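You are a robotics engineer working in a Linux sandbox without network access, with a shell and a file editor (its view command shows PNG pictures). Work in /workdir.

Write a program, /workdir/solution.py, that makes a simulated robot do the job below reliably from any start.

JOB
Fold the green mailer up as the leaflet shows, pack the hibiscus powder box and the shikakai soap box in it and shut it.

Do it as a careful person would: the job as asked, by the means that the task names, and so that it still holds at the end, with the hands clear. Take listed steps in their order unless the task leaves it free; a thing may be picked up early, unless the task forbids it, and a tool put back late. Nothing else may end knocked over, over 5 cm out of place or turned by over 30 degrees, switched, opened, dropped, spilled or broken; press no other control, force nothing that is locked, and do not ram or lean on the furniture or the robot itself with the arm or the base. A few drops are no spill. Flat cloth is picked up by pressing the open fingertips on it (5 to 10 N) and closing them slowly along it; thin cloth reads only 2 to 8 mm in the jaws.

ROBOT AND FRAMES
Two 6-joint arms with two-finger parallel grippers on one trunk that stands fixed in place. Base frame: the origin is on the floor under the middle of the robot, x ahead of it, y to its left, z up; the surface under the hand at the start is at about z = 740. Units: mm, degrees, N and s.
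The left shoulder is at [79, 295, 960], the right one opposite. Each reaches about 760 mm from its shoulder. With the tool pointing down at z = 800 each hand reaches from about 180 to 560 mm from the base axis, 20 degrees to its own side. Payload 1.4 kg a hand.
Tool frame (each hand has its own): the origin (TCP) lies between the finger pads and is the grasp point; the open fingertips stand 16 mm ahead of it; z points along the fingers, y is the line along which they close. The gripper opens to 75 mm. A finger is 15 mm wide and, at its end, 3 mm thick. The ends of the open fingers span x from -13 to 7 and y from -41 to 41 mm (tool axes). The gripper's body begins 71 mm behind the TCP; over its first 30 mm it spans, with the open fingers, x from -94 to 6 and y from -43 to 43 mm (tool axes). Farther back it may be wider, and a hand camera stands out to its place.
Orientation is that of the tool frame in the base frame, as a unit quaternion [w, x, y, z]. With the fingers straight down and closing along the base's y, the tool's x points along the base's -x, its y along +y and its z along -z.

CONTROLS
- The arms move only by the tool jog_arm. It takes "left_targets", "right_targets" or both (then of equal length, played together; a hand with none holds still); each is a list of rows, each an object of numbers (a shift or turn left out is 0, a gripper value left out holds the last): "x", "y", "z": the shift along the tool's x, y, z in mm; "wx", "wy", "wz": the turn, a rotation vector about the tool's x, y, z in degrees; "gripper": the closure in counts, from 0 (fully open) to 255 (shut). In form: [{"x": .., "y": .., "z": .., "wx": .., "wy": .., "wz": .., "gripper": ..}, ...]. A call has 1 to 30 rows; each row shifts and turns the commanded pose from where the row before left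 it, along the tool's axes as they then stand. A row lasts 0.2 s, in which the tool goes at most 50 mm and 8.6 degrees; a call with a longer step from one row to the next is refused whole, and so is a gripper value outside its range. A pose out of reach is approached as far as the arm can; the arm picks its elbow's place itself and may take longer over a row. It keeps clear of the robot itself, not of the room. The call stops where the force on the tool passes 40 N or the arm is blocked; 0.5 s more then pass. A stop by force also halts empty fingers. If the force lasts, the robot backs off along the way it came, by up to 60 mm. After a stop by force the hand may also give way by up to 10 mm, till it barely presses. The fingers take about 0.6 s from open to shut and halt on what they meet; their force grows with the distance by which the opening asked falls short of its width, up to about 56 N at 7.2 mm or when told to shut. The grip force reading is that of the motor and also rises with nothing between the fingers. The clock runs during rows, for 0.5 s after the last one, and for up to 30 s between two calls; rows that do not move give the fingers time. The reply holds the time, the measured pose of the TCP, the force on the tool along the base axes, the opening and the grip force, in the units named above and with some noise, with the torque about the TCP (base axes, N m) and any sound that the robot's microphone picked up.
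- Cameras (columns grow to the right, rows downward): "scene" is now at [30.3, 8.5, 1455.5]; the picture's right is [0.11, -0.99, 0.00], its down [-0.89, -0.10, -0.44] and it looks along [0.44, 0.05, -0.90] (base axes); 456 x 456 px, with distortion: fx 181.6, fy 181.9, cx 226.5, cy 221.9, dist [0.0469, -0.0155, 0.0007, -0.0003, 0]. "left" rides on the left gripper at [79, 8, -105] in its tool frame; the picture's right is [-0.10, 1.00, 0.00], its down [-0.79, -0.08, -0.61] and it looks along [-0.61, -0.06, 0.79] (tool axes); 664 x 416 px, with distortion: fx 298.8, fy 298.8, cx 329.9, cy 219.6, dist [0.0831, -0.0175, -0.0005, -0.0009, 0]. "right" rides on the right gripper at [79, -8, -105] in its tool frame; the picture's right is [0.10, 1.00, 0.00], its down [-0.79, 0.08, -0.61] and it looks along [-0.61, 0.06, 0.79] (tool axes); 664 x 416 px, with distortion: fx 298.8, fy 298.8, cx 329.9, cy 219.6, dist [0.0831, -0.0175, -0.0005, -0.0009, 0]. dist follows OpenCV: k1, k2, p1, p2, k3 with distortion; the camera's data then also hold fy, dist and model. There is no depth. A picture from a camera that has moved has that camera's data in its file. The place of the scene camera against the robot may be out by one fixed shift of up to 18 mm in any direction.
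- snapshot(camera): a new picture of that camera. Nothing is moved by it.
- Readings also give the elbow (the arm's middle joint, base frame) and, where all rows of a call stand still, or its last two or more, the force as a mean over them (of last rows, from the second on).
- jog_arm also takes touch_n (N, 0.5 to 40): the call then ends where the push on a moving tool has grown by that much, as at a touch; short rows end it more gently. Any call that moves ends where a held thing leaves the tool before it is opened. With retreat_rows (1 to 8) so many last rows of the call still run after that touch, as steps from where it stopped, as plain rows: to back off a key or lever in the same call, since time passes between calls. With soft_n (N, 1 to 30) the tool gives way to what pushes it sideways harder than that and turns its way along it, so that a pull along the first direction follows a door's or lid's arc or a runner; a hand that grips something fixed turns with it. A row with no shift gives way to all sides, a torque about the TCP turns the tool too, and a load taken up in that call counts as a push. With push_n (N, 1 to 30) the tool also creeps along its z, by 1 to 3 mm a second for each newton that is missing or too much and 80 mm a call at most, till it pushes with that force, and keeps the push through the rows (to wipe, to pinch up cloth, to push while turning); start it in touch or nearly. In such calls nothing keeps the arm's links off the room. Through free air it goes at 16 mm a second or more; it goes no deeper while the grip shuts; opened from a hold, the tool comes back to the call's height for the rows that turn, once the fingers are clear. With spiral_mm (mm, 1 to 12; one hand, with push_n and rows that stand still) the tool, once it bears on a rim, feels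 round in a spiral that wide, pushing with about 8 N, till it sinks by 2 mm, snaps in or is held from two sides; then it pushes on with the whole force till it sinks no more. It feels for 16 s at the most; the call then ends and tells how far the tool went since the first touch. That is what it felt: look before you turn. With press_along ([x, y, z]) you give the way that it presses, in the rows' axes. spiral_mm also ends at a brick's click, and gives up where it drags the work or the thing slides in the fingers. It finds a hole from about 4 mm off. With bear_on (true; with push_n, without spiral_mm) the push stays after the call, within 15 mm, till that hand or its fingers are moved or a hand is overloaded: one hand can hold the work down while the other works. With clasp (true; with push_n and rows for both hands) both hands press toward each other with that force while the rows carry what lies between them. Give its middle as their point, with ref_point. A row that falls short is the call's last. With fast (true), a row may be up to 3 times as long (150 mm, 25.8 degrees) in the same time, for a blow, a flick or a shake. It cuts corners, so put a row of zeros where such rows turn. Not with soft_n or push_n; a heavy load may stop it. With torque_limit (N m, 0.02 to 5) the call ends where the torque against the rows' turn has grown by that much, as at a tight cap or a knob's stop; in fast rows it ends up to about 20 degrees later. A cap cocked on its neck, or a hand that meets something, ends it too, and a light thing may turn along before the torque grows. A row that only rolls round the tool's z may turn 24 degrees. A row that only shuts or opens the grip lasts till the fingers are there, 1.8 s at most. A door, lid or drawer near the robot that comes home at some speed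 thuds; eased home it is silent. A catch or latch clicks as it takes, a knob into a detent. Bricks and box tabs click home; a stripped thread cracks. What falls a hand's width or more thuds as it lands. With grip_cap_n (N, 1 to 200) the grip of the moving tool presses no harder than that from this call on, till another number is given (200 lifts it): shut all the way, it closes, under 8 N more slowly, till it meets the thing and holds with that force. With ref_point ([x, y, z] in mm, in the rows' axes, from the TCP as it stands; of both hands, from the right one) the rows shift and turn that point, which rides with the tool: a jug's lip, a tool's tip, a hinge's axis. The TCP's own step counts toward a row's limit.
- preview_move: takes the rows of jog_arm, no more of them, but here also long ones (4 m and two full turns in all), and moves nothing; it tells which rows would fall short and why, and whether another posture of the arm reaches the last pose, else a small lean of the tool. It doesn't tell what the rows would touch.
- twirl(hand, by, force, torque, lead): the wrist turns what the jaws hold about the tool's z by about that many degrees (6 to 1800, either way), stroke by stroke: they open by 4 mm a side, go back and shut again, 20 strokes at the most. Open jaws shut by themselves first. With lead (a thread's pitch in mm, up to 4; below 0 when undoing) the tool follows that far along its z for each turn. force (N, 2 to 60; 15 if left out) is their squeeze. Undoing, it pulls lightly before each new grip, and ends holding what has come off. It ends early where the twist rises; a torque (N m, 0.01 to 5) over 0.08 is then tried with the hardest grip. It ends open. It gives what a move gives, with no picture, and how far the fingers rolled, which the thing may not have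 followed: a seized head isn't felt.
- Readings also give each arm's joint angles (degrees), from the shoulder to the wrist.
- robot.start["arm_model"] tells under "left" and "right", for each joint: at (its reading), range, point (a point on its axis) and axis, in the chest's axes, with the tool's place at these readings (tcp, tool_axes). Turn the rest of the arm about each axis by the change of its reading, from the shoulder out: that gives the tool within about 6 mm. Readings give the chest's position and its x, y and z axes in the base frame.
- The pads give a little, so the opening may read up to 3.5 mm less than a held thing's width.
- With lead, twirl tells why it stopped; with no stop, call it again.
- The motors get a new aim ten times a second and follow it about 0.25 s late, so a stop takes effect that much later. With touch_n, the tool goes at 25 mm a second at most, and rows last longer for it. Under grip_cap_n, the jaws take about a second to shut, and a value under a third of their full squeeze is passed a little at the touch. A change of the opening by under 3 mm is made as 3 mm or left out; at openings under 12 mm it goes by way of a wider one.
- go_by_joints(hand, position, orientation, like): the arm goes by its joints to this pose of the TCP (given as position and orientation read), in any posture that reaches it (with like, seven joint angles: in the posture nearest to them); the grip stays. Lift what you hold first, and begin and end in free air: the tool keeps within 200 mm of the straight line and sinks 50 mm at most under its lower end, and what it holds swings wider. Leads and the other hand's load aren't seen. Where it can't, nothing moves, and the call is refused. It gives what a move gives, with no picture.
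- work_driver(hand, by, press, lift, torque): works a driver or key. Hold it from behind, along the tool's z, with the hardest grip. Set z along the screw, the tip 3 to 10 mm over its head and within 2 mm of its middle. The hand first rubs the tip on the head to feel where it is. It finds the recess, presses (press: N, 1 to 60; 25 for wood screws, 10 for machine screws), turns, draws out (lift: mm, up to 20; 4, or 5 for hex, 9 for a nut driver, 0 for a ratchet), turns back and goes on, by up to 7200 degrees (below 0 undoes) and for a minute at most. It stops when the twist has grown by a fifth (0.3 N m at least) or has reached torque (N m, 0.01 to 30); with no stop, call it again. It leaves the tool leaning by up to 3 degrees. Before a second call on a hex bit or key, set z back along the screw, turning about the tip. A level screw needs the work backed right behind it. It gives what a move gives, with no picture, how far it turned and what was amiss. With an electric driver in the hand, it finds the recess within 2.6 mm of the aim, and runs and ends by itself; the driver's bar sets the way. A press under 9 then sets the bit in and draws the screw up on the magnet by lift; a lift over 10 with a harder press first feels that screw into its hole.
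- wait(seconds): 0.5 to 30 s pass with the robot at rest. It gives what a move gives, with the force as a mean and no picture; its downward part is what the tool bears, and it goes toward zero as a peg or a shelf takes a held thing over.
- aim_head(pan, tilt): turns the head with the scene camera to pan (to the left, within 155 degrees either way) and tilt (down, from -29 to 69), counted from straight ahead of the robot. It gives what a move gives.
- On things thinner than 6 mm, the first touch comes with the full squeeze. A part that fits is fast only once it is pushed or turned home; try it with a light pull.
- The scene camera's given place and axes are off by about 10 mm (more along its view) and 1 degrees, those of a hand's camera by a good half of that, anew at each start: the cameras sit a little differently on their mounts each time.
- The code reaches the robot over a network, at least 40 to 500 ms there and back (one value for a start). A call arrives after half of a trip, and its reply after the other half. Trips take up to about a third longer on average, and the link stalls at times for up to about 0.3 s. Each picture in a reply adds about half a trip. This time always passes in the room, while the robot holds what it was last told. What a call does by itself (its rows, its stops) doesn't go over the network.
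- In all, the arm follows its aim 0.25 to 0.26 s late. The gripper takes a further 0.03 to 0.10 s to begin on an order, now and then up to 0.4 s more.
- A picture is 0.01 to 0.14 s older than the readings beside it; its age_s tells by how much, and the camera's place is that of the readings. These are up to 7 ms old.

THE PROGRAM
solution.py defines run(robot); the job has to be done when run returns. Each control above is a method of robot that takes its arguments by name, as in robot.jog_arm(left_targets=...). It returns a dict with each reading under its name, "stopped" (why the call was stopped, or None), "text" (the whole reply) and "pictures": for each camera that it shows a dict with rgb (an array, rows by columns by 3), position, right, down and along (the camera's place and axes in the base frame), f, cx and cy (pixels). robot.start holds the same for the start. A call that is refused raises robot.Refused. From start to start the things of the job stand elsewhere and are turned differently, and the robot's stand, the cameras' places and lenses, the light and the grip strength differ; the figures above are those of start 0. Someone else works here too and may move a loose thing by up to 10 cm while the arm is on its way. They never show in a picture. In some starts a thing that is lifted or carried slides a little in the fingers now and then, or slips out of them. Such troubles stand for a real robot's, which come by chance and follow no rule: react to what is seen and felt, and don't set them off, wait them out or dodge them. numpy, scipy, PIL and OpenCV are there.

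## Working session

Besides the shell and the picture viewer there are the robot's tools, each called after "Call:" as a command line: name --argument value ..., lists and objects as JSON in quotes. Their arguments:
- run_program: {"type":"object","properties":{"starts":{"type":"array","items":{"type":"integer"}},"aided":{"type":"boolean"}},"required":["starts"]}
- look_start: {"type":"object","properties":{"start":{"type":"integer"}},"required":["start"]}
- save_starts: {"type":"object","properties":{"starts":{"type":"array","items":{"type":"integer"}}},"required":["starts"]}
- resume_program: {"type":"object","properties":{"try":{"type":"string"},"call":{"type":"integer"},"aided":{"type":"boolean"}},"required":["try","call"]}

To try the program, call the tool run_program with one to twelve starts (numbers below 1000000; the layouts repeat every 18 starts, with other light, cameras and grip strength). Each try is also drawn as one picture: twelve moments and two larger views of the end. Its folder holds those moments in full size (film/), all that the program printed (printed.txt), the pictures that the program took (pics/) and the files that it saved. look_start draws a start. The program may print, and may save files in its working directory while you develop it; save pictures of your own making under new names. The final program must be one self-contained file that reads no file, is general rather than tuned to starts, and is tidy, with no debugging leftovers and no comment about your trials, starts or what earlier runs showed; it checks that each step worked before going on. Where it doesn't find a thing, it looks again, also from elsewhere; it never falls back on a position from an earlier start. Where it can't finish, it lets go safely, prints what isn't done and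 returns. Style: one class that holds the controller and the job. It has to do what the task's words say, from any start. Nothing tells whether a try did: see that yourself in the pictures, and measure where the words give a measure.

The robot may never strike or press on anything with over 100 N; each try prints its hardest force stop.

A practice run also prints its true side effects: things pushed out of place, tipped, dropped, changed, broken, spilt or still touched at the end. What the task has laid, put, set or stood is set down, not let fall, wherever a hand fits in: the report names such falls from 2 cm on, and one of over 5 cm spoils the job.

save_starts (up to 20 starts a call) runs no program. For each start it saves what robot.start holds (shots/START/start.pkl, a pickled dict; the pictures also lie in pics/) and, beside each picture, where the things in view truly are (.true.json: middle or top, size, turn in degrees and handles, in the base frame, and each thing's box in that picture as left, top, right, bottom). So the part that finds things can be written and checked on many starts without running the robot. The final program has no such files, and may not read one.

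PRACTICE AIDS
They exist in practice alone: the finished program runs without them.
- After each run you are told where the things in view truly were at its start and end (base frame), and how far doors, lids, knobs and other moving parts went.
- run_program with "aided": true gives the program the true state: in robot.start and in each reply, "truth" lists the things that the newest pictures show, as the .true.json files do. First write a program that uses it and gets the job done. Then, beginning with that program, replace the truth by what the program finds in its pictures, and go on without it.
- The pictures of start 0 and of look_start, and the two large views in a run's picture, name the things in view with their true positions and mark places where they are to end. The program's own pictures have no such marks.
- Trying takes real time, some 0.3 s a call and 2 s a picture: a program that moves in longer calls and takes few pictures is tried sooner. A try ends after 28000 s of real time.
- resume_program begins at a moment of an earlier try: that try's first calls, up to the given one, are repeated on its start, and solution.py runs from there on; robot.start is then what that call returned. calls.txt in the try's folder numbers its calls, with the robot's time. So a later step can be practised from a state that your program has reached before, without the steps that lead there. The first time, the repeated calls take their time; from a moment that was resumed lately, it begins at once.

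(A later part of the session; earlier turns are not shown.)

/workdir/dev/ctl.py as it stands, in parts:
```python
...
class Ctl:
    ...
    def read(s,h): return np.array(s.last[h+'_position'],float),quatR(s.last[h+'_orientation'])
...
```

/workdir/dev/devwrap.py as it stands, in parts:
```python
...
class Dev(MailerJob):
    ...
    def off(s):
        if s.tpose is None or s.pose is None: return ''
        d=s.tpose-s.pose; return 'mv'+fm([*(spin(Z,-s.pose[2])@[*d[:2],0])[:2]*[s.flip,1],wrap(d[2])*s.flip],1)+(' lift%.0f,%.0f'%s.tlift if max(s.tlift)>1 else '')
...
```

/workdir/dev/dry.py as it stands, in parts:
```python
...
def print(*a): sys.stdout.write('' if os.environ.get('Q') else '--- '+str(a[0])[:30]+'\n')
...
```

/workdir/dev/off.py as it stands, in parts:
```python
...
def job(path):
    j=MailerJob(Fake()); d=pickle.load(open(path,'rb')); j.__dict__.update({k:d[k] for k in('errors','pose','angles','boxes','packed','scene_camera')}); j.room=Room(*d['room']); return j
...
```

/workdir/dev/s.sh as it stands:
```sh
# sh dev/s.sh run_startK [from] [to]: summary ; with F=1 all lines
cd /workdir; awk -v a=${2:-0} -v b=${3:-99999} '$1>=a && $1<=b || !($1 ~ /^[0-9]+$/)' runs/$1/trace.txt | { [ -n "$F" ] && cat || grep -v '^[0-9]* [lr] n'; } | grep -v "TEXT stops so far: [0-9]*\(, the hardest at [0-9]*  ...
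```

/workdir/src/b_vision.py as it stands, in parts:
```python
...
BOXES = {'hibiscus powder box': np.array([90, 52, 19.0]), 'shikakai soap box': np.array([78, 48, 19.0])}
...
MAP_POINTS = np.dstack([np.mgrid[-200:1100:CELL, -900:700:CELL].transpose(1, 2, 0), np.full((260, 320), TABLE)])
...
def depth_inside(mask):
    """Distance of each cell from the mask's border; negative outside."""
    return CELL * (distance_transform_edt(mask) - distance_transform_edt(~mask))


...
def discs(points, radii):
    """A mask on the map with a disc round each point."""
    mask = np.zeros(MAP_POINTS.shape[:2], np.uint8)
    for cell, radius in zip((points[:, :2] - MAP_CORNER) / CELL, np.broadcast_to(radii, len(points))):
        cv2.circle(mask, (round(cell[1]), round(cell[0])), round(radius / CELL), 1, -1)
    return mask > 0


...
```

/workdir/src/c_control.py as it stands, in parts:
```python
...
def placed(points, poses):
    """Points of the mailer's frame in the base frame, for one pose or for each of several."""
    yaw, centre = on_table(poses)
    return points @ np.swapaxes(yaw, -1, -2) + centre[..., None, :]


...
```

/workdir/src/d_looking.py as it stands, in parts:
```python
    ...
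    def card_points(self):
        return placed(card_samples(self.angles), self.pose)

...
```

```bash
cd /workdir && cat src/d_looking.py && cat dev/devwrap.py
```

```text
    # -------------------------------------------------------------------------------- looking

    def view(self, camera):
        picture = self.robot.snapshot(camera=camera)['pictures'][camera]
        arms = [self.balls(hand, self.joints(hand), self.reading[hand + '_opening']) for hand in SIDE]
        if camera == 'scene':
            given = nearest_rotation(np.transpose([picture[key] for key in ('right', 'down', 'along')]))
            axes, place = self.scene_camera or (given, np.array(picture['position'], float))
        else:
            axes, place = camera_pose(camera, self.errors[camera], self.joints(camera))
        view = make_view(picture, axes, place, arms, self.wood.get(camera, USUAL_WOOD))
        self.wood[camera] = view.wood
        return view

    def viewpoints(self, hand, points, heights, opening):
        """Free postures from which the hand's camera sees the points.

        Gives the postures, the cameras' axes and places, and the share of the points in sight.
        """
        count, middle = 4000, points.mean(0)
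        leans = self.random.uniform([-40, -45, 0], [40, 10, 0], (count, 3))
        tools = from_vector(leans) @ spin(Z, self.random.uniform(-120, 120, count)) @ DOWN
        tcps = self.random.uniform([-260, -260, heights[0]], [160, 260, heights[1]], (count, 3))
        q, margin = readings_for(hand, self.errors[hand], tcps + np.r_[middle[:2], TABLE], tools)
        q = q[margin > 10]
        axes, places = camera_pose(hand, self.errors[hand], q)
        local = (points - places[:, None]) @ axes
        right, down = np.moveaxis(local[..., :2] / np.maximum(local[..., 2:], 1), -1, 0)
        free = (down < -0.2) | (abs(right) > 0.1 + opening / 250 + 0.8 * (down + 0.2))
        share = np.mean(free & (abs(right) < 0.95) & (down > -0.64) & (down < 0.55) & (local[..., 2] > 130), 1)
        best = np.argsort(-share)[:250]
        best = best[self.clearance(hand, q[best], opening) > 28]
        self.require(len(best) > 0, 'there is no place to look from')
        return q[best], axes[best], places[best], share[best]

    def close_view(self, hand, points, earlier=(), heights=(90, 300)):
        """A picture of the points from near by, and from another side than the earlier views."""
        q, _, places, share = self.viewpoints(hand, points, heights, 0)
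        sight = places - points.mean(0)
        merit = share / np.sqrt(norm(sight)) * np.minimum(1, unit(sight)[:, 2] / 0.7)
        for view in earlier:
            merit *= np.minimum(1, 0.3 + norm(unit(sight) - unit(view.place - points.mean(0))))
        merit *= 1 - 0.001 * abs(q - self.joints(hand)).max(1)
        self.travel(hand, q[np.argmax(merit)], 0)
        return self.view(hand)

    def card_points(self):
        return placed(card_samples(self.angles), self.pose)

    def roughly(self, scene, reach=120, turn=40):
        """The mailer's pose as the scene camera shows it."""
        pose = search_pose([scene], self.pose, self.angles, reach, turn)
        return fit_mailer([scene], [(0.1, 0.01)], pose, self.angles, {}, (3, 2, 2))

    def mailer_moved(self):
        scene = self.view('scene')
        stayed = fit_mailer([scene], [(0.1, 0.01)], self.pose, self.angles, {}, (2, 2))
        if stayed.share > 0.6:
            return False
        found = self.roughly(scene)
        return norm((found.pose - self.pose) * [1, 1, 2.5]) > 15 and found.share > stayed.share + 0.15

    @staticmethod
    def loose_folds(angles):
        """The folds that are not shut in by a standing side."""
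        return [name for name in FOLDS if name[:-1] not in ('top', 'inner', 'back ear', 'front ear')
                or angles['outer' + name[-1]] < STANDING]

    def read_folds(self, views, pose):
        """Fits the mailer to the views, trying each fold that is being worked on through its whole range."""
        doubts = [(1, 0.2)] * len(views)

        def fitted(pose, angles, reaches):
            spreads = {name: 4 for name in self.loose_folds(angles) if angles[name] != 0}
            return fit_mailer(views, doubts, pose, angles, spreads, reaches)

        fit = fitted(pose, self.angles, (9, 5, 3))
        angles = fit.angles
        for side in 'RL':
            if 'outer' + side in self.moving and angles['outer' + side] > 10:
                angles = scan_folds(fit.views, fit.pose, angles, ['outer' + side, 'top' + side, 'inner' + side], SIDE_SHAPES)
        for name in [name for name in self.loose_folds(angles) if name in self.moving]:
            least = -12 if 'ear' in name or 'wing' in name else 0
            angles = scan_folds(fit.views, fit.pose, angles, [name], np.arange(least, 125, 4.0)[:, None])
        return fitted(fit.pose, angles, (5, 3, 2))

    def look(self, *hands):
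        """Measures the mailer's pose and folds with the cameras of free hands."""
        if self.script is not None:
            return
        hands, views = (hands or tuple(SIDE)) * 2, []
        for attempt in range(3):
            for hand in hands[:2]:
                views.append(self.close_view(hand, self.card_points(), views))
            starts = [self.pose, search_pose(views[-2:], self.pose, self.angles, 40, 16)]
            if norm((starts[1] - starts[0]) * [1, 1, 2.5]) < 6:
                starts.pop()
            fit = max((self.read_folds(views[-3:], start) for start in starts), key=lambda fit: fit.share)
            if fit.share > 0.62 - 0.1 * attempt:
                self.pose, self.angles = fit.pose, fit.angles
                return
            if not self.holding:
                self.rest(*SIDE)
                self.pose = self.roughly(self.view('scene'), 160, 180 if attempt else 60).pose
        raise Setback('the mailer cannot be made out')

    def on_the_table(self, point):
        return self.room is None or on_map(self.room.support, point) > -30

    def in_mailer(self, point):
        return np.all(abs((point - on_table(self.pose)[1]) @ spin(Z, self.pose[2]))[:2] < [72, 38])

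    def spot_boxes(self, scene):
        """Notes where the scene camera shows the boxes that were not yet packed."""
        for name in sorted(set(BOXES) - self.packed):
            found = find_box(scene, name, self.on_the_table)
            if found and len(self.clicked) == 2 and self.in_mailer(on_table(found[0])[1]):
                self.packed.add(name)
            elif found and found[1] < 5:
                self.boxes[name] = found[0]

    def glance(self):
        """A quick look from above at the mailer and the boxes."""
        scene = self.view('scene')
        self.pose = self.roughly(scene).pose
        self.spot_boxes(scene)

    def locate_box(self, name):
        """Measures a box's pose with a hand's camera, searching for it if it is not where it was."""
        views, hand = [], 'left'
        for attempt in range(5):
            if attempt or name not in self.boxes:
                self.rest(*SIDE)
                self.boxes.pop(name, None)
                self.spot_boxes(self.view('scene'))
                self.require(name not in self.packed, f'the {name} already lies in the mailer')
            if name in self.boxes:
                hand = 'left' if self.boxes[name][1] > 0 else 'right'
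                points, heights = box_corners(name, self.boxes[name]), (70, 220)
            else:
                hand, heights = OTHER[hand], (200, 320)
                points = MAP_POINTS[::8, ::8][self.room.support[::8, ::8] > 0]
                points = points[norm(points - ARM_BASE[hand]) < 700]
            views.append(self.close_view(hand, points, views, heights))
            found = find_box(views[-1], name, self.on_the_table)
            if found and found[1] < 2.5:
                self.boxes[name] = found[0]
                return
        raise Setback(f'the {name} cannot be found')

    def survey(self):
        """Finds the blank, the boxes and the free room from above, with the arms drawn in."""
        for hand in SIDE:
            chain = forward(hand, np.linspace(self.joints(hand), REST[hand], 16))
            self.play(hand, [(tcp, tool, FULL_OPENING) for tcp, tool in zip(chain.tcp, chain.tool)])
        for pan, tilt in ((0, 60), (-30, 55), (30, 55)):
            self.call('aim_head', pan=pan, tilt=tilt)
            scene = self.view('scene')
            self.pose = np.array([390.0, -100, 0])
            fit = self.roughly(scene, 220, 180)
            if fit.share > 0.3:
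                self.pose = fit.pose
                self.spot_boxes(scene)
                self.room = map_room(scene, [], self.pose, self.boxes.values())
                return scene
        raise Setback('the flat mailer is not in sight')

    def sight_blank(self, hand, count, taken):
        """Pictures of the flat blank and the fingertips from postures that differ much."""
        q, axes, places, share = self.viewpoints(hand, self.card_points(), (55, 130), FULL_OPENING)
        tips = CAMERA_AXES[hand].T @ (FINGER_END * [[1, 1, 1], [1, -1, 1]] - CAMERA_PLACE[hand]).T
        sight = np.swapaxes(axes @ tips, 1, 2)
        behind = places[:, None] + sight * (TABLE - places[:, None, 2:]) / np.minimum(sight[..., 2:], -1)
        card = depth_inside(panel_at((MAP_POINTS - on_table(self.pose)[1]) @ spin(Z, self.pose[2])) >= 0)
        on_card = np.mean(on_map(card, behind) > 35, 1)
        weights, chosen = np.array([2, 2, 1, 1, 1, 0.6]), []
        for i in range(count):
            apart = cdist(q * weights, np.array([REST[hand], *taken, *chosen]) * weights).min(1)
            chosen.append(q[np.argmax(apart * np.minimum(share, 0.6)**2 * (1 + on_card * (i % 2) * 2))])
        sightings, fingertips = [], []
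        for posture in sorted(chosen, key=lambda posture: posture[5]):
            self.travel(hand, posture, FULL_OPENING)
            view = self.view(hand)
            pose = search_pose([view], self.pose, {}, 60, 12)
            fit = fit_mailer([view], [(12, 3)], pose, self.angles, {}, (20, 12, 6, 4, 3, 2))
            fingertips += [(hand, view, *tip) for tip in find_fingertips(view, hand)]
            if fit.share > 0.6 and len(fit.edges[0].panel) > 50:
                sightings.append((hand, self.joints(hand), view, fit.edges[0]))
        self.rest(hand)
        return sightings, fingertips

    def calibrate(self):
        """Learns how arms and cameras differ from their readings, with the flat blank as the pattern."""
        sightings, fingertips = [], []
        for _ in range(4):
            scene = self.view('scene')
            before = self.roughly(scene).pose
            for hand in SIDE:
                taken = [q for seen_by, q, _, _ in sightings if seen_by == hand]
                if len(taken) < 6 or sum(tip[0] == hand for tip in fingertips) < 3:
                    more, tips = self.sight_blank(hand, max(8 - len(taken), 4), taken)
                    sightings, fingertips = sightings + more, fingertips + tips
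            scene = self.view('scene')
            after = self.roughly(scene).pose
            if norm((after - before) * [1, 1, 2.5]) > 6:
                self.pose, sightings = after, []
                continue
            for _ in range(2):
                pose, errors, misfits = solve_arm_errors(self.errors, self.pose, sightings, fingertips)
                sightings = [sighting for sighting, misfit in zip(sightings, misfits) if misfit < 1.5]
                if len(sightings) == len(misfits):
                    break
            if all(sum(s[0] == hand for s in sightings) >= 6 and sum(t[0] == hand for t in fingertips) >= 3
                   for hand in SIDE):
                self.pose, self.errors = pose, errors
                self.align_scene(scene, after, sightings)
                return
        raise Setback('the cameras could not be calibrated')

    def align_scene(self, scene, apparent, sightings):
        """Corrects the scene camera so that it agrees with the hands, and maps the room again."""
        for doubt in ((0.1, 0.01), (10, 0.7)):
            fit = fit_mailer([scene], [doubt], apparent, self.angles, {}, (3, 2, 2))
            turn, apparent = spin(Z, self.pose[2] - fit.pose[2]), self.pose
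            place = turn @ (fit.views[0].place - on_table(fit.pose)[1]) + on_table(self.pose)[1]
            scene = scene._replace(axes=turn @ fit.views[0].axes, place=place)
        self.scene_camera = scene.axes, scene.place
        self.spot_boxes(scene)
        views = [view._replace(**dict(zip(('axes', 'place'), camera_pose(hand, self.errors[hand], q))))
                 for hand, q, view, _ in sightings]
        self.room = map_room(scene, views, self.pose, self.boxes.values())


# ======================= development wrapper (not part of the program) =======================
import pickle, time, os, traceback, re
np.set_printoptions(precision=1, suppress=True, linewidth=220)
TN={'front wall':'front','back wall':'back','lid':'lid','tuck flap':'tuck'}
for _a,_b in (('right','R'),('left','L')):
    TN.update({_a+' outer wall':'outer'+_b,_a+' wall top':'top'+_b,_a+' inner wall':'inner'+_b,_a+' back ear':'back ear'+_b,_a+' front ear':'front ear'+_b,_a+' lid wing':'wing'+_b})
def sh(n): return n.replace('back ear','be').replace('front ear','fe').replace('outer','o').replace('inner','i').replace('top','t').replace('wing','w')
def fm(v,d=0): return ','.join(f'%.{d}f'%a for a in v)
class Spy:
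    def __init__(s,robot,job): s.r=robot; s.job=job; s.Refused=robot.Refused; s.start=robot.start
    def __getattr__(s,name):
        def f(**kw):
            r=getattr(s.r,name)(**kw); j=s.job; j.calls+=1; j.take_truth(r)
            odd=[l for l in r['text'].splitlines() if not re.match(r'(time|left_|right_|chest|head pan|left joints|right joints|heard: click|stops so far)',l)]
            if odd and name!='snapshot': j.log('TEXT',' | '.join(odd)[:400])
            if name=='snapshot': j.last_pic=(kw['camera'],r['pictures'][kw['camera']])
            return r
        return f
class Dev(MailerJob):
    def __init__(s,robot):
        s.calls=0; s.tang={}; s.tpose=None; s.tbox={}; s.shown={}; s.t0=time.time(); s.npic=0
        MailerJob.__init__(s,Spy(robot,s))
    def log(s,*a): open('trace.txt','a').write(' '.join(map(str,(s.calls,*a)))+'\n')
    def take_truth(s,r):
        piv={}
        for t in r.get('truth') or []:
            n=TN.get(t['name'][13:])
            if n: s.tang[n]=t['now']; piv[n]=t['pivot']
            if t['name'].endswith(' box'): s.tbox[t['name']]=np.array([*t['centre'],t['yaw'],t.get('tilt',0)])
            if t['name']=='green mailer': s.tpose=np.array([*t['centre'][:2],t['yaw']]); s.tlift=(t['centre'][2]-741,t['tilt'])
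    def off(s):
        if s.tpose is None or s.pose is None: return ''
        d=s.tpose-s.pose; return 'mv'+fm([*(spin(Z,-s.pose[2])@[*d[:2],0])[:2]*[s.flip,1],wrap(d[2])*s.flip],1)+(' lift%.0f,%.0f'%s.tlift if max(s.tlift)>1 else '')
    def play(s,hand,rows,cap=None):
        try: MailerJob.play(s,hand,rows,cap)
        finally:
            if rows and s.pose is not None:
                ch={n:round(a) for n,a in s.tang.items() if abs(a-s.shown.get(n,0))>1.5}; s.shown.update({n:s.tang[n] for n in ch}); r=s.reading; o=f'{hand[0]} n{len(rows)}'
                if hand in s.goal and norm(s.reached(hand)-s.goal[hand].place)<40: o+=f" g{fm(s.goal[hand].place)} e{fm(s.reached(hand)-s.goal[hand].place)} F{fm(spin(Z,-s.pose[2])@r[hand+'_wrist_force']*[s.flip,1,1])} op{r[hand+'_opening']:.1f}/{r[hand+'_gripper_force']:.0f}"
                else: o+=' fly '+fm(r[hand+'_position'])+' e%.0f'%norm(s.measured(hand)[0]-s.aim[hand][0])
                s.log(o,s.off(),' '.join(f'{sh(n)}={a}' for n,a in s.mirrored(ch).items()),'CLICK'*('heard: click' in r['text']),r['stopped'] or '')
    def view(s,camera):
        v=MailerJob.view(s,camera); os.makedirs('v',exist_ok=True)
        pickle.dump(dict(cam=camera,pic=s.last_pic[1],read={k:a for k,a in s.reading.items() if k!='pictures'},x=s.errors,scene=s.scene_camera,pose=s.pose,angles=s.angles,tpose=s.tpose,tang=dict(s.tang),tbox=dict(s.tbox),locked=set(s.clicked)),open(f'v/{s.calls:04d}.pkl','wb')); return v
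    def read_folds(s,views,pose):
        f=MailerJob.read_folds(s,views,pose); s.share=max(f.share,s.share); return f
    def look(s,*hands):
        if s.script is not None: return
        t=time.time(); s.share=0; MailerJob.look(s,*hands)
        s.log('LOOK %.2f %.0fs'%(s.share,time.time()-t),fm(s.pose),s.off(),' '.join(f'{sh(n)}={a:.0f}'+(f'/{s.tang[n]:.0f}' if n in s.tang and abs(s.tang[n]-a)>2 else '') for n,a in s.angles.items() if abs(a)>2 or abs(s.tang.get(n,0))>2))
    def locate_box(s,name):
        MailerJob.locate_box(s,name); s.log('BOX',name[:4],fm(s.boxes[name]),'true',fm(s.tbox.get(name,[])))
    def save(s,name):
        d={k:v for k,v in s.__dict__.items() if k not in('robot','reading','last_pic')}; d['room']=tuple(s.room) if s.room else None; d['goal']={}
        pickle.dump(d,open(f'state_{s.calls}.pkl','wb')); s.log('SAVE',name,'t%.0f real%.0f'%(s.reading['time'],time.time()-s.t0))
    def load_state(s,run,call):
        s.__dict__.update(pickle.load(open(f'/workdir/runs/{run}/state_{call}.pkl','rb'))); s.moving=FOLDS; s.room=Room(*s.room); s.t0=time.time(); s.clicked=s.__dict__.pop('locked',s.clicked)
    def prepare(s,stage):
        t=time.time(); v=MailerJob.prepare(s,stage); sc=s.rehearse(v)[0]
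        s.log('PREP',stage.title[4:18],fm(s.pose),v.flip,v.worker,'leeway %.0f'%s.leeway(sc,s.pose[None])[0],'%.0fs'%(time.time()-t)); s.save('prepared'); return v
    def course(s,cost,toll):
        tc,path=MailerJob.course(s,cost,toll); s.log('COURSE',fm(path[0]),'->',fm(path[-1]),'cost %.0f togo %.0f'%(at_poses(cost,path[-1:])[0],at_poses(tc,path[:1])[0])); return tc,path
    def attempt(s,stage):
        if s.RESUME and s.FIRST:
            if s.FIRST not in stage.title: return
            s.FIRST=None
        if not stage.done(): s.save(stage.title)
        if s.STOP and s.STOP in stage.title: raise Setback('dev stop')
        MailerJob.attempt(s,stage)
    def call(s,control,**kw):
        try: MailerJob.call(s,control,**kw)
        except Setback as e: s.log('SETBACK',e); raise
    def require(s,c,trouble):
        if s.script is None and not c: s.log('SETBACK',trouble)
        MailerJob.require(s,c,trouble)
    def dwell(s,seconds):
        MailerJob.dwell(s,seconds)
        if s.script is None and s.RESUME and seconds>=20: s.robot.snapshot(camera='scene'); s.log('DWELL',*[f'{sh(n)}={a:.1f}' for n,a in s.mirrored(s.tang).items() if n in('back','lid','tuck','front')])
    def glance(s): MailerJob.glance(s); s.log('GLANCE',fm(s.pose),s.off())
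    def begin(s):
        if s.RESUME:
            s.load_state(*s.RESUME[:2])
            if len(s.RESUME)>2:
                s.calls=s.RESUME[2]; s.aim={h:s.measured(h) for h in SIDE}; s.take_truth(s.reading); s.pose=s.tpose.copy(); s.angles={**s.angles,**s.tang}; s.recover(); s.glance(); s.look()
        else: MailerJob.begin(s); s.log('CAL',fm(s.pose),s.off(),*[fm(e,1) for e in s.errors.values()])
    RESUME=None; STOP=None; FIRST=None
def _logged(n):
    def f(s,*a,**k):
        if s.script is None: s.log('>',n,*[x if isinstance(x,str) else fm(x) for x in a if isinstance(x,str) or isinstance(x,np.ndarray) and x.shape==(3,) and n in('put','pick')])
        return getattr(MailerJob,n)(s,*a,**k)
    return f
for _n in 'pry take_edge hold_down hold_front push_ear nudge_back crease_side roll_side seat_side crease_flap squeeze_flap carry drag park put pick draw_box recover'.split(): setattr(Dev,_n,_logged(_n))
def main(robot,table={},stop=None):
    t=robot.start['time']; Dev.RESUME=None; Dev.STOP=stop
    if t>0: Dev.RESUME,Dev.FIRST,Dev.STOP=table[min(table,key=lambda k:abs(k-t))]
    s=Dev(robot)
    try: s.do()
    except Exception: s.log(traceback.format_exc()); print('CRASH',traceback.format_exc()[-300:])
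    s.log('END real%.0f'%(time.time()-s.t0))
```

```bash
cd /workdir && sh dev/s.sh 087_start23 | cut -c1-150 | head -150
```

```text
40 CAL 377,-174,140 mv-2.8,-4.1,-0.2 -0.2,0.0,1.0,0.9,-1.4,-0.1,0.0,0.0,0.5,5.3,2.5,1.5,0.6,-1.0,-1.8,-0.4,9.9,-0.6,-0.6,-0.2 -0.0,0.3,0.4,-0.5,0.1,1.
40 SAVE the front wall is not up t83 real51
41 COURSE 377,-174,140 -> 340,-60,8 cost 0 togo 180
41 > park hibiscus powder box
43 BOX hibi 562,14,111 true 564,13,749,111,0
44 > pick left hibiscus powder box 562,14,291
54 > put left hibiscus powder box 640,0,-20
60 COURSE 377,-174,140 -> 340,-60,8 cost 0 togo 174
60 > park shikakai soap box
62 BOX shik 402,106,18 true 405,106,749,-162,0
63 > pick right shikakai soap box 402,106,18
72 > put right shikakai soap box 620,-140,0
78 COURSE 377,-174,140 -> 360,-20,15 cost 4 togo 156
78 > drag
88 GLANCE 361,-19,125 mv-4.4,-3.3,-0.2
88 COURSE 361,-19,125 -> 360,-20,15 cost 4 togo 107
88 > drag
96 TEXT stopped in row 16 (right hand): the force on the tool passed its limit at 40 N (the readings are from after the stop); the commanded pose is n
96 SETBACK stopped in row 16 (right hand): the force on the tool passed its limit at 40 N (the readings are from after the stop); the commanded pose i
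96 > recover
97 TEXT left hand out of reach, approached as far as the arm can: row 10 (row 10: joint 4 at its end (1 is at the shoulder); short by 7.0 mm and 0.0 d
97 SETBACK a move fell short
98 TEXT left hand out of reach, approached as far as the arm can: row 8 (row 8: joint 4 at its end (1 is at the shoulder); short by 10.0 mm and 0.0 de
98 SETBACK a move fell short
99 TEXT left hand out of reach, approached as far as the arm can: row 8 (row 8: joint 4 at its end (1 is at the shoulder); short by 10.0 mm and 0.0 de
99 SETBACK a move fell short
108 LOOK 0.79 5s 330,-107,102 mv1.8,-3.4,0.0 
109 COURSE 330,-107,102 -> 340,-60,8 cost 0 togo 92
109 > drag
120 GLANCE 375,-156,82 mv1.3,-4.3,-0.5
120 COURSE 375,-156,82 -> 360,-20,15 cost 4 togo 76
120 > drag
129 GLANCE 351,-103,74 mv1.8,-4.4,0.2
129 COURSE 351,-103,74 -> 360,-20,15 cost 4 togo 65
129 > drag
129 > park hibiscus powder box
131 BOX hibi 643,-1,160 true 644,0,749,160,0
132 > pick left hibiscus powder box 643,-1,340
142 > put left hibiscus powder box 640,-20,-20
148 COURSE 351,-103,74 -> 360,-20,15 cost 4 togo 65
148 > drag
157 GLANCE 389,-83,64 mv1.5,-4.8,0.0
157 COURSE 389,-83,64 -> 360,-20,15 cost 4 togo 55
157 > drag
168 GLANCE 328,-82,46 mv3.5,-4.7,0.3
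168 COURSE 328,-82,46 -> 340,-60,8 cost 0 togo 38
168 > drag
176 TEXT the left forearm leant on something, up to 13 N
177 GLANCE 370,-76,36 mv3.7,-3.9,-0.1
177 COURSE 370,-76,36 -> 360,-20,15 cost 4 togo 28
177 > drag
186 GLANCE 337,-57,26 mv3.9,-4.3,0.4
186 COURSE 337,-57,26 -> 340,-60,8 cost 0 togo 17
186 > drag
187 TEXT the left forearm leant on something, up to 46 N
197 GLANCE 348,-72,18 mv3.9,-3.1,-0.4
197 COURSE 348,-72,18 -> 340,-60,8 cost 0 togo 11
197 > drag
206 GLANCE 344,-66,17 mv4.7,-3.0,-0.3
206 COURSE 344,-66,17 -> 340,-60,8 cost 0 togo 9
206 > drag
216 GLANCE 352,-64,15 mv4.6,-3.5,0.0
216 COURSE 352,-64,15 -> 360,-60,8 cost 0 togo 7
216 > drag
216 > park hibiscus powder box
218 BOX hibi 641,-16,-20 true 642,-19,749,160,0
219 > pick left hibiscus powder box 641,-16,-20
227 > put left hibiscus powder box 340,-280,-80
232 COURSE 352,-64,15 -> 360,-60,8 cost 0 togo 7
232 > park hibiscus powder box
235 BOX hibi 345,-283,101 true 348,-279,749,101,0
236 > pick right hibiscus powder box 345,-283,101
243 > put right hibiscus powder box 200,-500,-140
249 COURSE 352,-64,15 -> 360,-60,8 cost 0 togo 7
249 > drag
259 GLANCE 358,-64,13 mv3.7,-2.6,0.1
259 COURSE 358,-64,13 -> 360,-60,8 cost 0 togo 6
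259 > drag
269 GLANCE 347,-61,12 mv4.2,-2.7,-0.5
269 PREP front wall is  347,-61,12 1 right leeway 10 172s
269 SAVE prepared t552 real302
273 LOOK 0.88 4s 348,-63,11 mv3.4,-1.0,-0.4 
273 > pry front
291 LOOK 0.85 5s 348,-57,12 mv3.8,-0.8,-0.6 f=9
291 > take_edge front
308 LOOK 0.90 6s 341,-58,11 mv4.6,-0.0,-0.0 f=87 feR=-9 feL=-9
308 SAVE the back wall is not up t695 real393
309 COURSE 341,-58,11 -> 280,-100,-105 cost 1187 togo 1303
309 > park hibiscus powder box
311 BOX hibi 201,-501,39 true 207,-497,749,-140,0
313 > pick right hibiscus powder box 201,-501,219
322 > put right hibiscus powder box 200,-520,-160
328 COURSE 341,-58,11 -> 280,-100,-105 cost 1187 togo 1303
328 > park shikakai soap box
330 BOX shik 619,-140,0 true 621,-138,749,-180,0
331 > pick right shikakai soap box 619,-140,0
340 > put right shikakai soap box 320,-460,-40
346 COURSE 341,-58,11 -> 280,-100,-105 cost 1187 togo 1301
346 > carry
359 LOOK 0.89 6s 283,-101,-75 mv-0.7,3.1,-0.1 f=87 feR=-9 feL=-9
359 COURSE 283,-101,-75 -> 280,-100,-105 cost 1187 togo 1215
359 > carry
374 LOOK 0.81 6s 287,-101,-105 mv-1.5,1.4,-0.3 f=86 feR=-9 feL=-8
374 COURSE 287,-101,-105 -> 287,-101,-105 cost 4855 togo 1190
374 PREP back wall is n 287,-101,-105 -1 left leeway -4 87s
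374 SAVE prepared t844 real480
379 LOOK 0.92 6s 284,-101,-105 mv2.6,4.1,0.1 f=87 feR=-9 feL=-8
379 > pry wingR
398 LOOK 0.86 5s 287,-99,-105 mv0.3,2.2,0.3 f=86 feR=-8 feL=-11 wL=12
398 > hold_down
407 LOOK 0.90 8s 291,-100,-104 mv3.9,1.5,0.6 f=87 feR=-9 feL=-9 wL=12
408 TEXT the left forearm leant on something, up to 10 N
409 TEXT the left forearm leant on something, up to 18 N
417 > hold_down
427 TEXT the left forearm leant on something, up to 8 N
428 TEXT the left forearm leant on something, up to 10 N
429 TEXT the left forearm leant on something, up to 8 N
432 LOOK 0.88 7s 293,-101,-107 mv2.9,5.0,0.1 f=87 b=83/79 feR=-10 feL=-9 wL=0/3
432 SAVE the right ears are not in t1007 real582
433 COURSE 293,-101,-107 -> 420,60,-90 cost 0 togo 66
433 > carry
446 LOOK 0.91 7s 423,60,-91 mv0.7,0.9,-0.2 f=86 b=79 feR=-9 feL=-9 wL=0/3
446 PREP right ears are 423,60,-91 1 right leeway 12 22s
446 SAVE prepared t1041 real604
447 > hold_front
460 LOOK 0.92 8s 423,61,-91 mv1.3,3.2,0.2 f=89 b=77 feR=-8 feL=-10 wL=0/3
460 > push_ear back
470 > push_ear front
483 LOOK 0.86 6s 424,59,-91 mv0.1,2.4,0.2 f=87 b=71 beR=90 feR=93 feL=-9 wL=0/3
483 SAVE the left ears are not in t1160 real685
484 COURSE 424,59,-91 -> 360,-160,-105 cost 0 togo 85
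484 > carry
500 LOOK 0.94 6s 364,-161,-105 mv-2.3,1.5,-0.1 f=87 b=70 beR=91 feR=94 feL=-9 wL=0/3
500 PREP left ears are  364,-161,-105 -1 left leeway 14 24s
500 SAVE prepared t1196 real709
501 > hold_front
514 LOOK 0.87 6s 368,-162,-104 mv3.8,1.9,0.8 f=88 b=71 beR=90 feR=98/94 feL=-9 wL=0/3
514 > push_ear back
524 > push_ear front
538 LOOK 0.94 6s 375,-161,-104 mv1.7,4.0,-0.3 f=87 b=70 beR=90 feR=93 beL=89 feL=95 wL=0/3
538 SAVE the right side is not locked t1310 real782
539 COURSE 375,-161,-104 -> 375,-161,-104 cost 10000 togo 10000
539 SETBACK there is no room to work
539 > recover
547 LOOK 0.89 6s 376,-163,-104 mv3.3,2.1,-0.0 f=87 b=71 beR=90 feR=94 beL=89 feL=96 wL=0/3
548 COURSE 376,-163,-104 -> 376,-163,-104 cost 10000 togo 10000
548 SETBACK there is no room to work
548 > recover
556 LOOK 0.92 6s 376,-161,-104 mv1.8,3.1,0.1 f=87 b=71 beR=91 feR=94 beL=88 feL=95 wL=0/3
557 COURSE 376,-161,-104 -> 376,-161,-104 cost 10000 togo 10000
```

```bash
cd /workdir && ls runs/087_start23 runs/087_start23/film | head -80; grep -n "def map_room" -A48 src/b_vision.py
```

```text
runs/087_start23:
calls.txt
film
film.png
pics
printed.txt
solution.py
state_269.pkl
state_308.pkl
state_374.pkl
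state_40.pkl
state_432.pkl
state_446.pkl
state_483.pkl
state_500.pkl
state_538.pkl
trace.txt
v

runs/087_start23/film:
00_0s.png
01_99s.png
02_221s.png
03_368s.png
04_449s.png
05_612s.png
06_790s.png
07_1011s.png
08_1163s.png
09_1313s.png
10_1380s.png
11_1450s.png
365:def map_room(scene, close_views, mailer, boxes):
366-    """Free is the table's top round the mailer where it shows bare, and the air from there to the robot.
367-
368-    The floor may have the table's hue, so its edge is taken where the brightness steps.
369-    """
370-    def bare(view, farthest):
371-        colour = is_wood(view) | is_green(view) | (view.red > 0.075)
372-        near = (norm(MAP_POINTS - view.place) < farthest) & ((MAP_POINTS - view.place) @ view.axes[:, 2] > 50)
373-        return near & at_pixels(colour & (view.hidden == 0), project(view, MAP_POINTS), False)
374-
375-    def patch(mask, cuts=False):
376-        mask = (cv2.morphologyEx(np.uint8(mask), cv2.MORPH_CLOSE, np.ones((3, 3))) > cuts) | known
377-        labels = cv2.connectedComponents(cv2.morphologyEx(mask, cv2.MORPH_OPEN, np.ones((9, 9))))[1]
378-        return cv2.morphologyEx(np.uint8(labels == on_map(labels, mailer)), cv2.MORPH_CLOSE, np.ones((9, 9))) > 0
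379-
380-    known = np.uint8(discs(np.array([mailer, *boxes]), 45))
381-    seen = bare(scene, 2000)
382-    rims = cv2.morphologyEx(cv2.medianBlur(scene.light, 3), cv2.MORPH_GRADIENT, np.ones((3, 3))) > 0.14
383-    rims &= cv2.dilate(np.uint8(is_green(scene) | (scene.red > 0.2)), np.ones((9, 9))) == 0
384-    top = hull_of(patch(seen, at_pixels(rims, project(scene, MAP_POINTS), False))
385-                  | (depth_inside(hull_of(patch(seen))) > 35))
386-    free = patch(np.any([seen] + [bare(view, 2 * (view.place[2] - TABLE)) for view in close_views], 0))
387-    robot = np.all(abs(MAP_POINTS[..., :2]) <= TRUNK_OUTLINE, -1)
388-    bounds = hull_of(top | free | robot)
389-    before = hull_of(top | robot) & ~top
390-    open_air = cv2.morphologyEx(np.uint8(free | before), cv2.MORPH_CLOSE, np.ones((7, 7))) > 0
391-    return Room(depth_inside(open_air), depth_inside(bounds), depth_inside(top))
```

```bash
cd /workdir && cat > /tmp/m.py <<'E'
exec(open('/workdir/dev/off.py').read())
def mappic(j,scale=2):
    r=j.room; im=np.zeros(r.things.shape+(3,),np.uint8)
    im[r.bounds>0]=(60,60,60); im[r.things>0]=(120,120,120); im[(r.support>0)]+=np.uint8([0,60,100])
    im[depth_inside(discs(j.card_points(),6))>0]=(0,200,0)
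    for n,p in j.boxes.items(): im[depth_inside(discs(placed(np.array([(x,y,0) for x in np.linspace(-.5,.5,9) for y in np.linspace(-.5,.5,7)])*BOXES[n],p),5))>0]=(0,0,255)
    P=MAP_POINTS
    g=(abs(P[...,0]%200)<3)|(abs(P[...,1]%200)<3); im[g]=im[g]//2+60
    return im,P
if __name__=='__main__':
    j=job(sys.argv[1]); im,P=mappic(j); print(P[0,0],P[-1,0],P[0,-1],P.shape)
    cv2.imwrite('/tmp/map.png',cv2.resize(im[::-1,::-1] if P[-1,0,0]>P[0,0,0] else im.transpose(1,0,2)[::-1,::-1],None,fx=2,fy=2,interpolation=0))
E
cp /tmp/m.py dev/mp.py; python3 dev/mp.py runs/087_start23/state_538.pkl; python3 - <<'E'
import cv2,numpy as np
a=cv2.imread('/tmp/map.png'); b=cv2.imread('/workdir/runs/087_start23/film/04_449s.png'); print(a.shape,b.shape)
h=a.shape[0]; b=cv2.resize(b,(int(b.shape[1]*h/b.shape[0]),h)); cv2.imwrite('/tmp/o.png',np.hstack([a,b]))
E
```

```text
[-200. -900.  740.] [1095. -900.  740.] [-200.  695.  740.] (260, 320, 3)
(520, 640, 3) (400, 640, 3)
```

View /tmp/o.png

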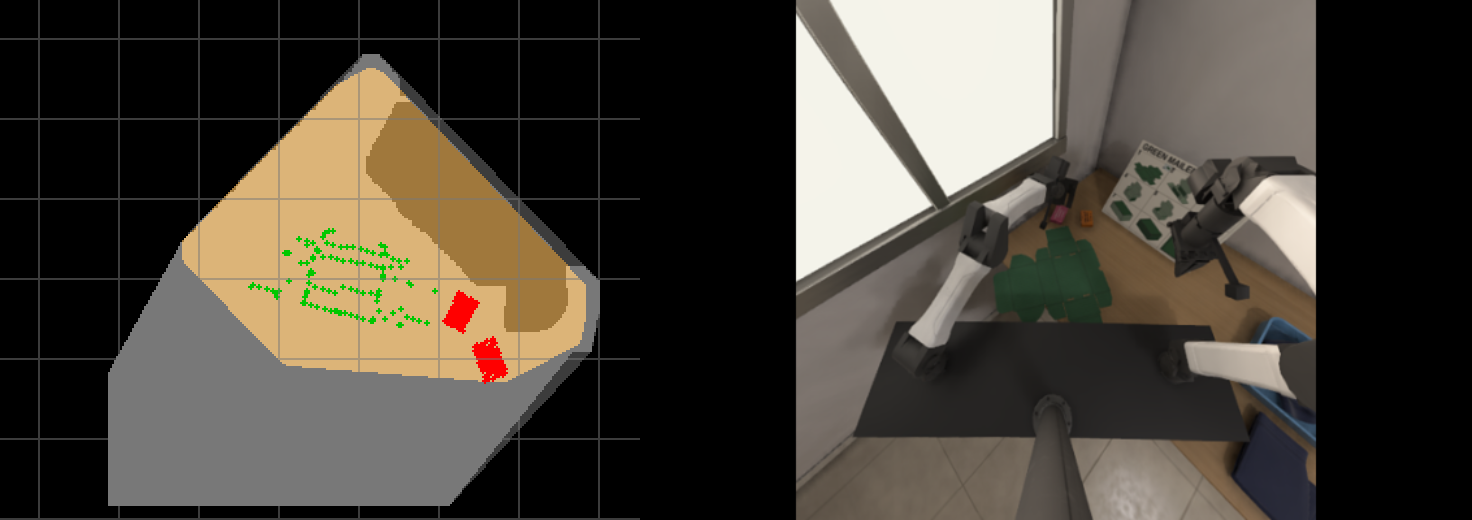

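```bash
cd /workdir && F=1 W=200 sh dev/s.sh 087_start23 86 100; F=1 W=200 sh dev/s.sh 087_start23 168 197;  F=1 W=200 sh dev/s.sh 087_start23 405 432; sed -n '170,190p' runs/087_start23/calls.txt | cut -c1-200; grep -n "RADII\|ARM_BALLS\|TRUNK" src/a_geometry.py; grep -n "def arm_balls" -A22 src/a_geometry.py
```

```text
86 r n3 g64,89,58 e-2,3,-3 F1,-0,-2 op0.0/42 mv106.8,-110.6,-15.2   
87 r n11 fly 251,-294,1007 e3 mv106.8,-110.6,-15.2   
88 GLANCE 361,-19,125 mv-4.4,-3.3,-0.2
88 COURSE 361,-19,125 -> 360,-20,15 cost 4 togo 107
88 > drag
89 r n10 g-194,-0,56 e-2,2,1 F1,3,1 op0.0/42 mv-4.4,-3.3,-0.2   
91 r n2 g-194,-0,10 e-2,-1,2 F1,4,2 op0.0/41 mv-4.4,-3.3,-0.2   
92 r n1 g-194,-0,10 e1,0,-0 F-1,-1,1 op0.0/42 mv-4.4,-3.3,-0.2   
93 r n1 g-194,-0,10 e1,1,-0 F0,-1,1 op0.0/42 mv-4.4,-3.3,-0.2   
94 r n1 g-194,-0,10 e1,1,-0 F0,-1,0 op0.0/42 mv-4.4,-3.3,-0.2   
95 r n4 g-194,-0,1 e-0,-1,3 F-0,2,6 op0.0/42 mv-4.4,-3.3,-0.2   
96 TEXT stopped in row 16 (right hand): the force on the tool passed its limit at 40 N (the readings are from after the stop); the commanded pose is now the measured one
96 SETBACK stopped in row 16 (right hand): the force on the tool passed its limit at 40 N (the readings are from after the stop); the commanded pose is now the measured one
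96 r n16 g-228,197,1 e-4,-23,3 F1,1,1 op0.0/0 mv-54.0,72.1,-23.2   stopped in row 16 (right hand): the force on the tool passed its limit at 40 N (the readings are from after the stop); the commanded 
96 > recover
97 TEXT left hand out of reach, approached as far as the arm can: row 10 (row 10: joint 4 at its end (1 is at the shoulder); short by 7.0 mm and 0.0 degrees)
97 SETBACK a move fell short
97 l n13 fly 251,294,1032 e0 mv-54.0,72.1,-23.2   
98 TEXT left hand out of reach, approached as far as the arm can: row 8 (row 8: joint 4 at its end (1 is at the shoulder); short by 10.0 mm and 0.0 degrees)
98 SETBACK a move fell short
98 l n13 fly 252,293,1032 e0 mv-54.0,72.1,-23.2   
99 TEXT left hand out of reach, approached as far as the arm can: row 8 (row 8: joint 4 at its end (1 is at the shoulder); short by 10.0 mm and 0.0 degrees)
99 SETBACK a move fell short
99 l n13 fly 252,293,1032 e0 mv-54.0,72.1,-23.2   
100 r n13 fly 350,-308,815 e5 mv-54.0,72.1,-23.2   
168 GLANCE 328,-82,46 mv3.5,-4.7,0.3
168 COURSE 328,-82,46 -> 340,-60,8 cost 0 togo 38
168 > drag
169 l n13 g116,88,56 e2,1,3 F-0,1,0 op0.0/43 mv3.5,-4.7,0.3   
171 l n2 g116,88,10 e1,-2,3 F-0,2,1 op0.0/42 mv3.5,-4.7,0.3   
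172 l n1 g116,88,10 e1,-0,0 F1,-1,-0 op0.0/42 mv3.5,-4.7,0.3   
173 l n3 g116,88,1 e0,-0,2 F-0,1,7 op0.0/42 mv3.5,-4.7,0.3   
174 l n8 g172,31,1 e-0,2,2 F-4,9,9 op0.0/42 mv35.8,-29.2,-9.7   
175 l n3 g171,33,58 e-3,2,-8 F-0,6,-0 op0.0/42 mv36.5,-29.9,-9.7   
176 TEXT the left forearm leant on something, up to 13 N
176 l n17 fly 254,294,1008 e4 mv36.5,-29.9,-9.7   
177 GLANCE 370,-76,36 mv3.7,-3.9,-0.1
177 COURSE 370,-76,36 -> 360,-20,15 cost 4 togo 28
177 > drag
178 r n14 g-116,-88,56 e0,1,3 F0,-0,0 op0.0/0 mv3.7,-3.9,-0.1   
180 r n2 g-116,-88,10 e0,1,3 F-1,0,2 op0.0/0 mv3.7,-3.9,-0.1   
181 r n1 g-116,-88,10 e-0,0,1 F0,1,0 op0.0/0 mv3.7,-3.9,-0.1   
182 r n3 g-116,-88,1 e-1,1,2 F-1,1,9 op0.0/0 mv3.7,-3.9,-0.1   
183 r n7 g-158,-20,1 e11,-5,2 F1,-5,10 op0.0/0 mv-11.0,30.4,-10.1   
184 r n4 g-147,-25,58 e-2,-2,-1 F0,-1,-1 op0.0/0 mv-12.4,30.1,-10.1   
185 r n14 fly 250,-295,1009 e1 mv-12.4,30.1,-10.1   
186 GLANCE 337,-57,26 mv3.9,-4.3,0.4
186 COURSE 337,-57,26 -> 340,-60,8 cost 0 togo 17
186 > drag
187 TEXT the left forearm leant on something, up to 46 N
187 l n14 g116,88,56 e1,-0,-0 F0,-0,0 op0.0/43 mv3.9,-4.3,0.4   
189 l n2 g116,88,10 e2,-2,2 F1,-1,1 op0.0/42 mv3.9,-4.3,0.4   
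190 l n1 g116,88,10 e-0,2,-2 F1,-1,-0 op0.0/42 mv3.9,-4.3,0.4   
191 l n1 g116,88,10 e-1,2,-2 F-0,1,0 op0.0/42 mv3.9,-4.3,0.4   
192 l n1 g116,88,10 e1,-3,1 F-1,1,-0 op0.0/42 mv3.9,-4.3,0.4   
193 l n4 g116,88,1 e1,-2,2 F-0,2,7 op0.0/42 mv3.9,-4.3,0.4   
194 l n6 g131,46,1 e2,-5,2 F-3,7,5 op0.0/42 mv7.3,-22.6,-7.6   
195 l n3 g133,40,59 e-1,1,-4 F-0,-0,-0 op0.0/42 mv7.3,-22.6,-7.6   
196 l n16 fly 252,294,1009 e3 mv7.3,-22.6,-7.6   
197 GLANCE 348,-72,18 mv3.9,-3.1,-0.4
197 COURSE 348,-72,18 -> 340,-60,8 cost 0 togo 11
197 > drag
406 l n15 fly 440,63,1000 e3 mv3.3,5.6,0.3   
407 LOOK 0.90 8s 291,-100,-104 mv3.9,1.5,0.6 f=87 feR=-9 feL=-9 wL=12
408 TEXT the left forearm leant on something, up to 10 N
408 l n22 g142,174,71 e-23,3,20 F-3,-2,2 op21.9/0 mv4.2,2.5,0.6   
409 TEXT the left forearm leant on something, up to 18 N
409 l n2 g142,174,21 e-1,-1,-2 F1,-2,1 op21.9/0 mv4.2,2.5,0.6   
410 l n1 g142,174,21 e-1,0,0 F0,-1,0 op21.9/0 mv4.2,2.5,0.6   
411 l n1 g142,174,21 e0,1,0 F-0,-1,0 op21.9/0 mv4.2,2.5,0.6   
412 l n1 g142,174,21 e-0,1,0 F-0,-1,-1 op21.9/0 mv4.2,2.5,0.6   
413 l n4 g125,182,18 e3,2,3 F0,-5,2 op21.9/0 mv4.2,2.5,0.6   
414 l n4 g107,188,23 e4,-0,1 F1,-2,0 op21.9/1 mv4.2,2.5,0.6 wR=19  
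415 l n5 g111,188,16 e1,2,4 F0,-1,2 op2.7/12 mv3.2,2.8,0.6 wR=26  
416 l n20 g121,49,129 e6,7,1 F2,1,7 op2.7/11 mv4.2,2.5,0.6 b=79 wR=8 lid=13  
417 r n4 g-42,16,35 e-1,-2,-3 F1,1,-2 op0.0/43 mv4.2,2.5,0.6   
417 > hold_down
418 r n22 g-200,0,68 e-0,-2,1 F0,-0,1 op0.0/43 mv3.9,1.5,0.6   
419 r n2 g-200,0,14 e-1,-1,-0 F0,-1,2 op0.0/42 mv3.9,1.5,0.6   
420 r n1 g-200,0,14 e-0,-2,-1 F-0,-0,0 op0.0/43 mv3.9,1.5,0.6   
421 r n1 g-200,0,14 e0,-2,-0 F-0,-1,-2 op0.0/42 mv3.9,1.5,0.6   
422 r n1 g-200,0,14 e-0,1,1 F0,-0,-2 op0.0/43 mv3.9,1.5,0.6   
423 r n6 g-200,0,3 e-1,2,4 F-1,0,16 op0.0/43 mv3.9,1.5,0.6   
424 l n17 g121,-58,60 e7,15,17 F11,-3,7 op5.1/15 mv2.5,8.1,2.6 beR=-5 wR=1 beL=-5  
426 l n15 g121,65,129 e3,3,2 F0,-3,-0 op2.7/10 mv2.5,8.1,2.6 beR=-1 wR=3 lid=0 beL=-1  
427 TEXT the left forearm leant on something, up to 8 N
427 l n5 g183,73,162 e-14,-9,2 F-1,4,-0 op39.7/0 mv2.5,8.1,2.6   
428 TEXT the left forearm leant on something, up to 10 N
428 r n4 g-202,3,77 e3,-0,1 F-1,-1,-2 op0.0/42 mv2.5,8.1,2.6   
429 TEXT the left forearm leant on something, up to 8 N
429 l n16 fly 311,63,956 e3 mv2.5,8.1,2.6   
431 r n9 fly 243,-251,943 e2 mv2.5,8.1,2.6   
432 LOOK 0.88 7s 293,-101,-107 mv2.9,5.0,0.1 f=87 b=83/79 feR=-10 feL=-9 wL=0/3
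432 SAVE the right ears are not in t1007 real582
170 350.5 s snapshot
171 352.0 s jog_arm
172 353.0 s jog_arm
173 354.4 s jog_arm
174 357.0 s jog_arm
175 358.4 s jog_arm
176 362.6 s jog_arm
177 362.9 s snapshot
178 367.9 s jog_arm
179 368.2 s snapshot
180 369.6 s jog_arm
181 370.6 s jog_arm
182 372.0 s jog_arm
183 374.2 s jog_arm
184 375.8 s jog_arm
185 379.4 s jog_arm
186 379.7 s snapshot
187 384.6 s jog_arm
188 384.9 s snapshot
189 386.3 s jog_arm
190 387.3 s jog_arm
101:TRUNK_OUTLINE = np.array([166, 425.0])                    # half sizes of the plate that bears the arms
102:TRUNK = [(np.eye(3), np.array(centre, float), np.array(half, float)) for centre, half in (
103:    ((0, 0, 828), (*TRUNK_OUTLINE, 29)), ((77, 300, 920), (56, 56, 85)), ((77, -300, 920), (56, 56, 85)),
107:FOREARM_BALLS = np.array([(0, 0, 0, 52)] + [(x, 0, 58, 40) for x in (0, 48, 96, 144, 192)], float)
117:RADII = np.concatenate([FOREARM_BALLS, WRIST_BALLS, BODY_BALLS, FINGER_BALLS, FINGER_BALLS])[:, 3]
118:ARM_BALLS = len(FOREARM_BALLS) + len(WRIST_BALLS)
119:BULKY_BALLS = ARM_BALLS + len(BODY_BALLS)
167:    """Centres of the balls that stand for the arm; their radii are RADII."""
169:    parts = ((FOREARM_BALLS, chain.forearm, chain.pivots[..., 2, :]),
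178:    apart = norm(balls[..., :ARM_BALLS, None, :] - others[..., None, :BULKY_BALLS, :])
179:    return (apart - RADII[:BULKY_BALLS] - RADII[:ARM_BALLS, None]).min((-2, -1))
166:def arm_balls(chain, opening):
167-    """Centres of the balls that stand for the arm; their radii are RADII."""
168-    finger = FINGER_BALLS[:, :3] + Y * opening / 2
169-    parts = ((FOREARM_BALLS, chain.forearm, chain.pivots[..., 2, :]),
170-             (WRIST_BALLS, chain.wrist, chain.pivots[..., 4, :]),
171-             (np.r_[BODY_BALLS[:, :3], finger, finger * [1, -1, 1]], chain.tool, chain.tcp))
172-    return np.concatenate([balls[:, :3] @ np.swapaxes(rotation, -1, -2) + origin[..., None, :]
173-                           for balls, rotation, origin in parts], -2)
174-
175-
176-def arm_gap(balls, others):
177-    """The gap between one arm, short of its gripper, and the bulk of the other."""
178-    apart = norm(balls[..., :ARM_BALLS, None, :] - others[..., None, :BULKY_BALLS, :])
179-    return (apart - RADII[:BULKY_BALLS] - RADII[:ARM_BALLS, None]).min((-2, -1))
180-
181-
182-def joint_torques(chain, point, force, torque=np.zeros(3)):
183-    """Torques (N m) at the joints from a force at a point and a torque in N mm."""
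184-    moments = np.cross(point[..., None, :] - chain.pivots, force[..., None, :]) + torque[..., None, :]
185-    return (chain.axes * moments).sum(-1) / 1000
186-
187-
188-def gravity_torques(hand, q):
```

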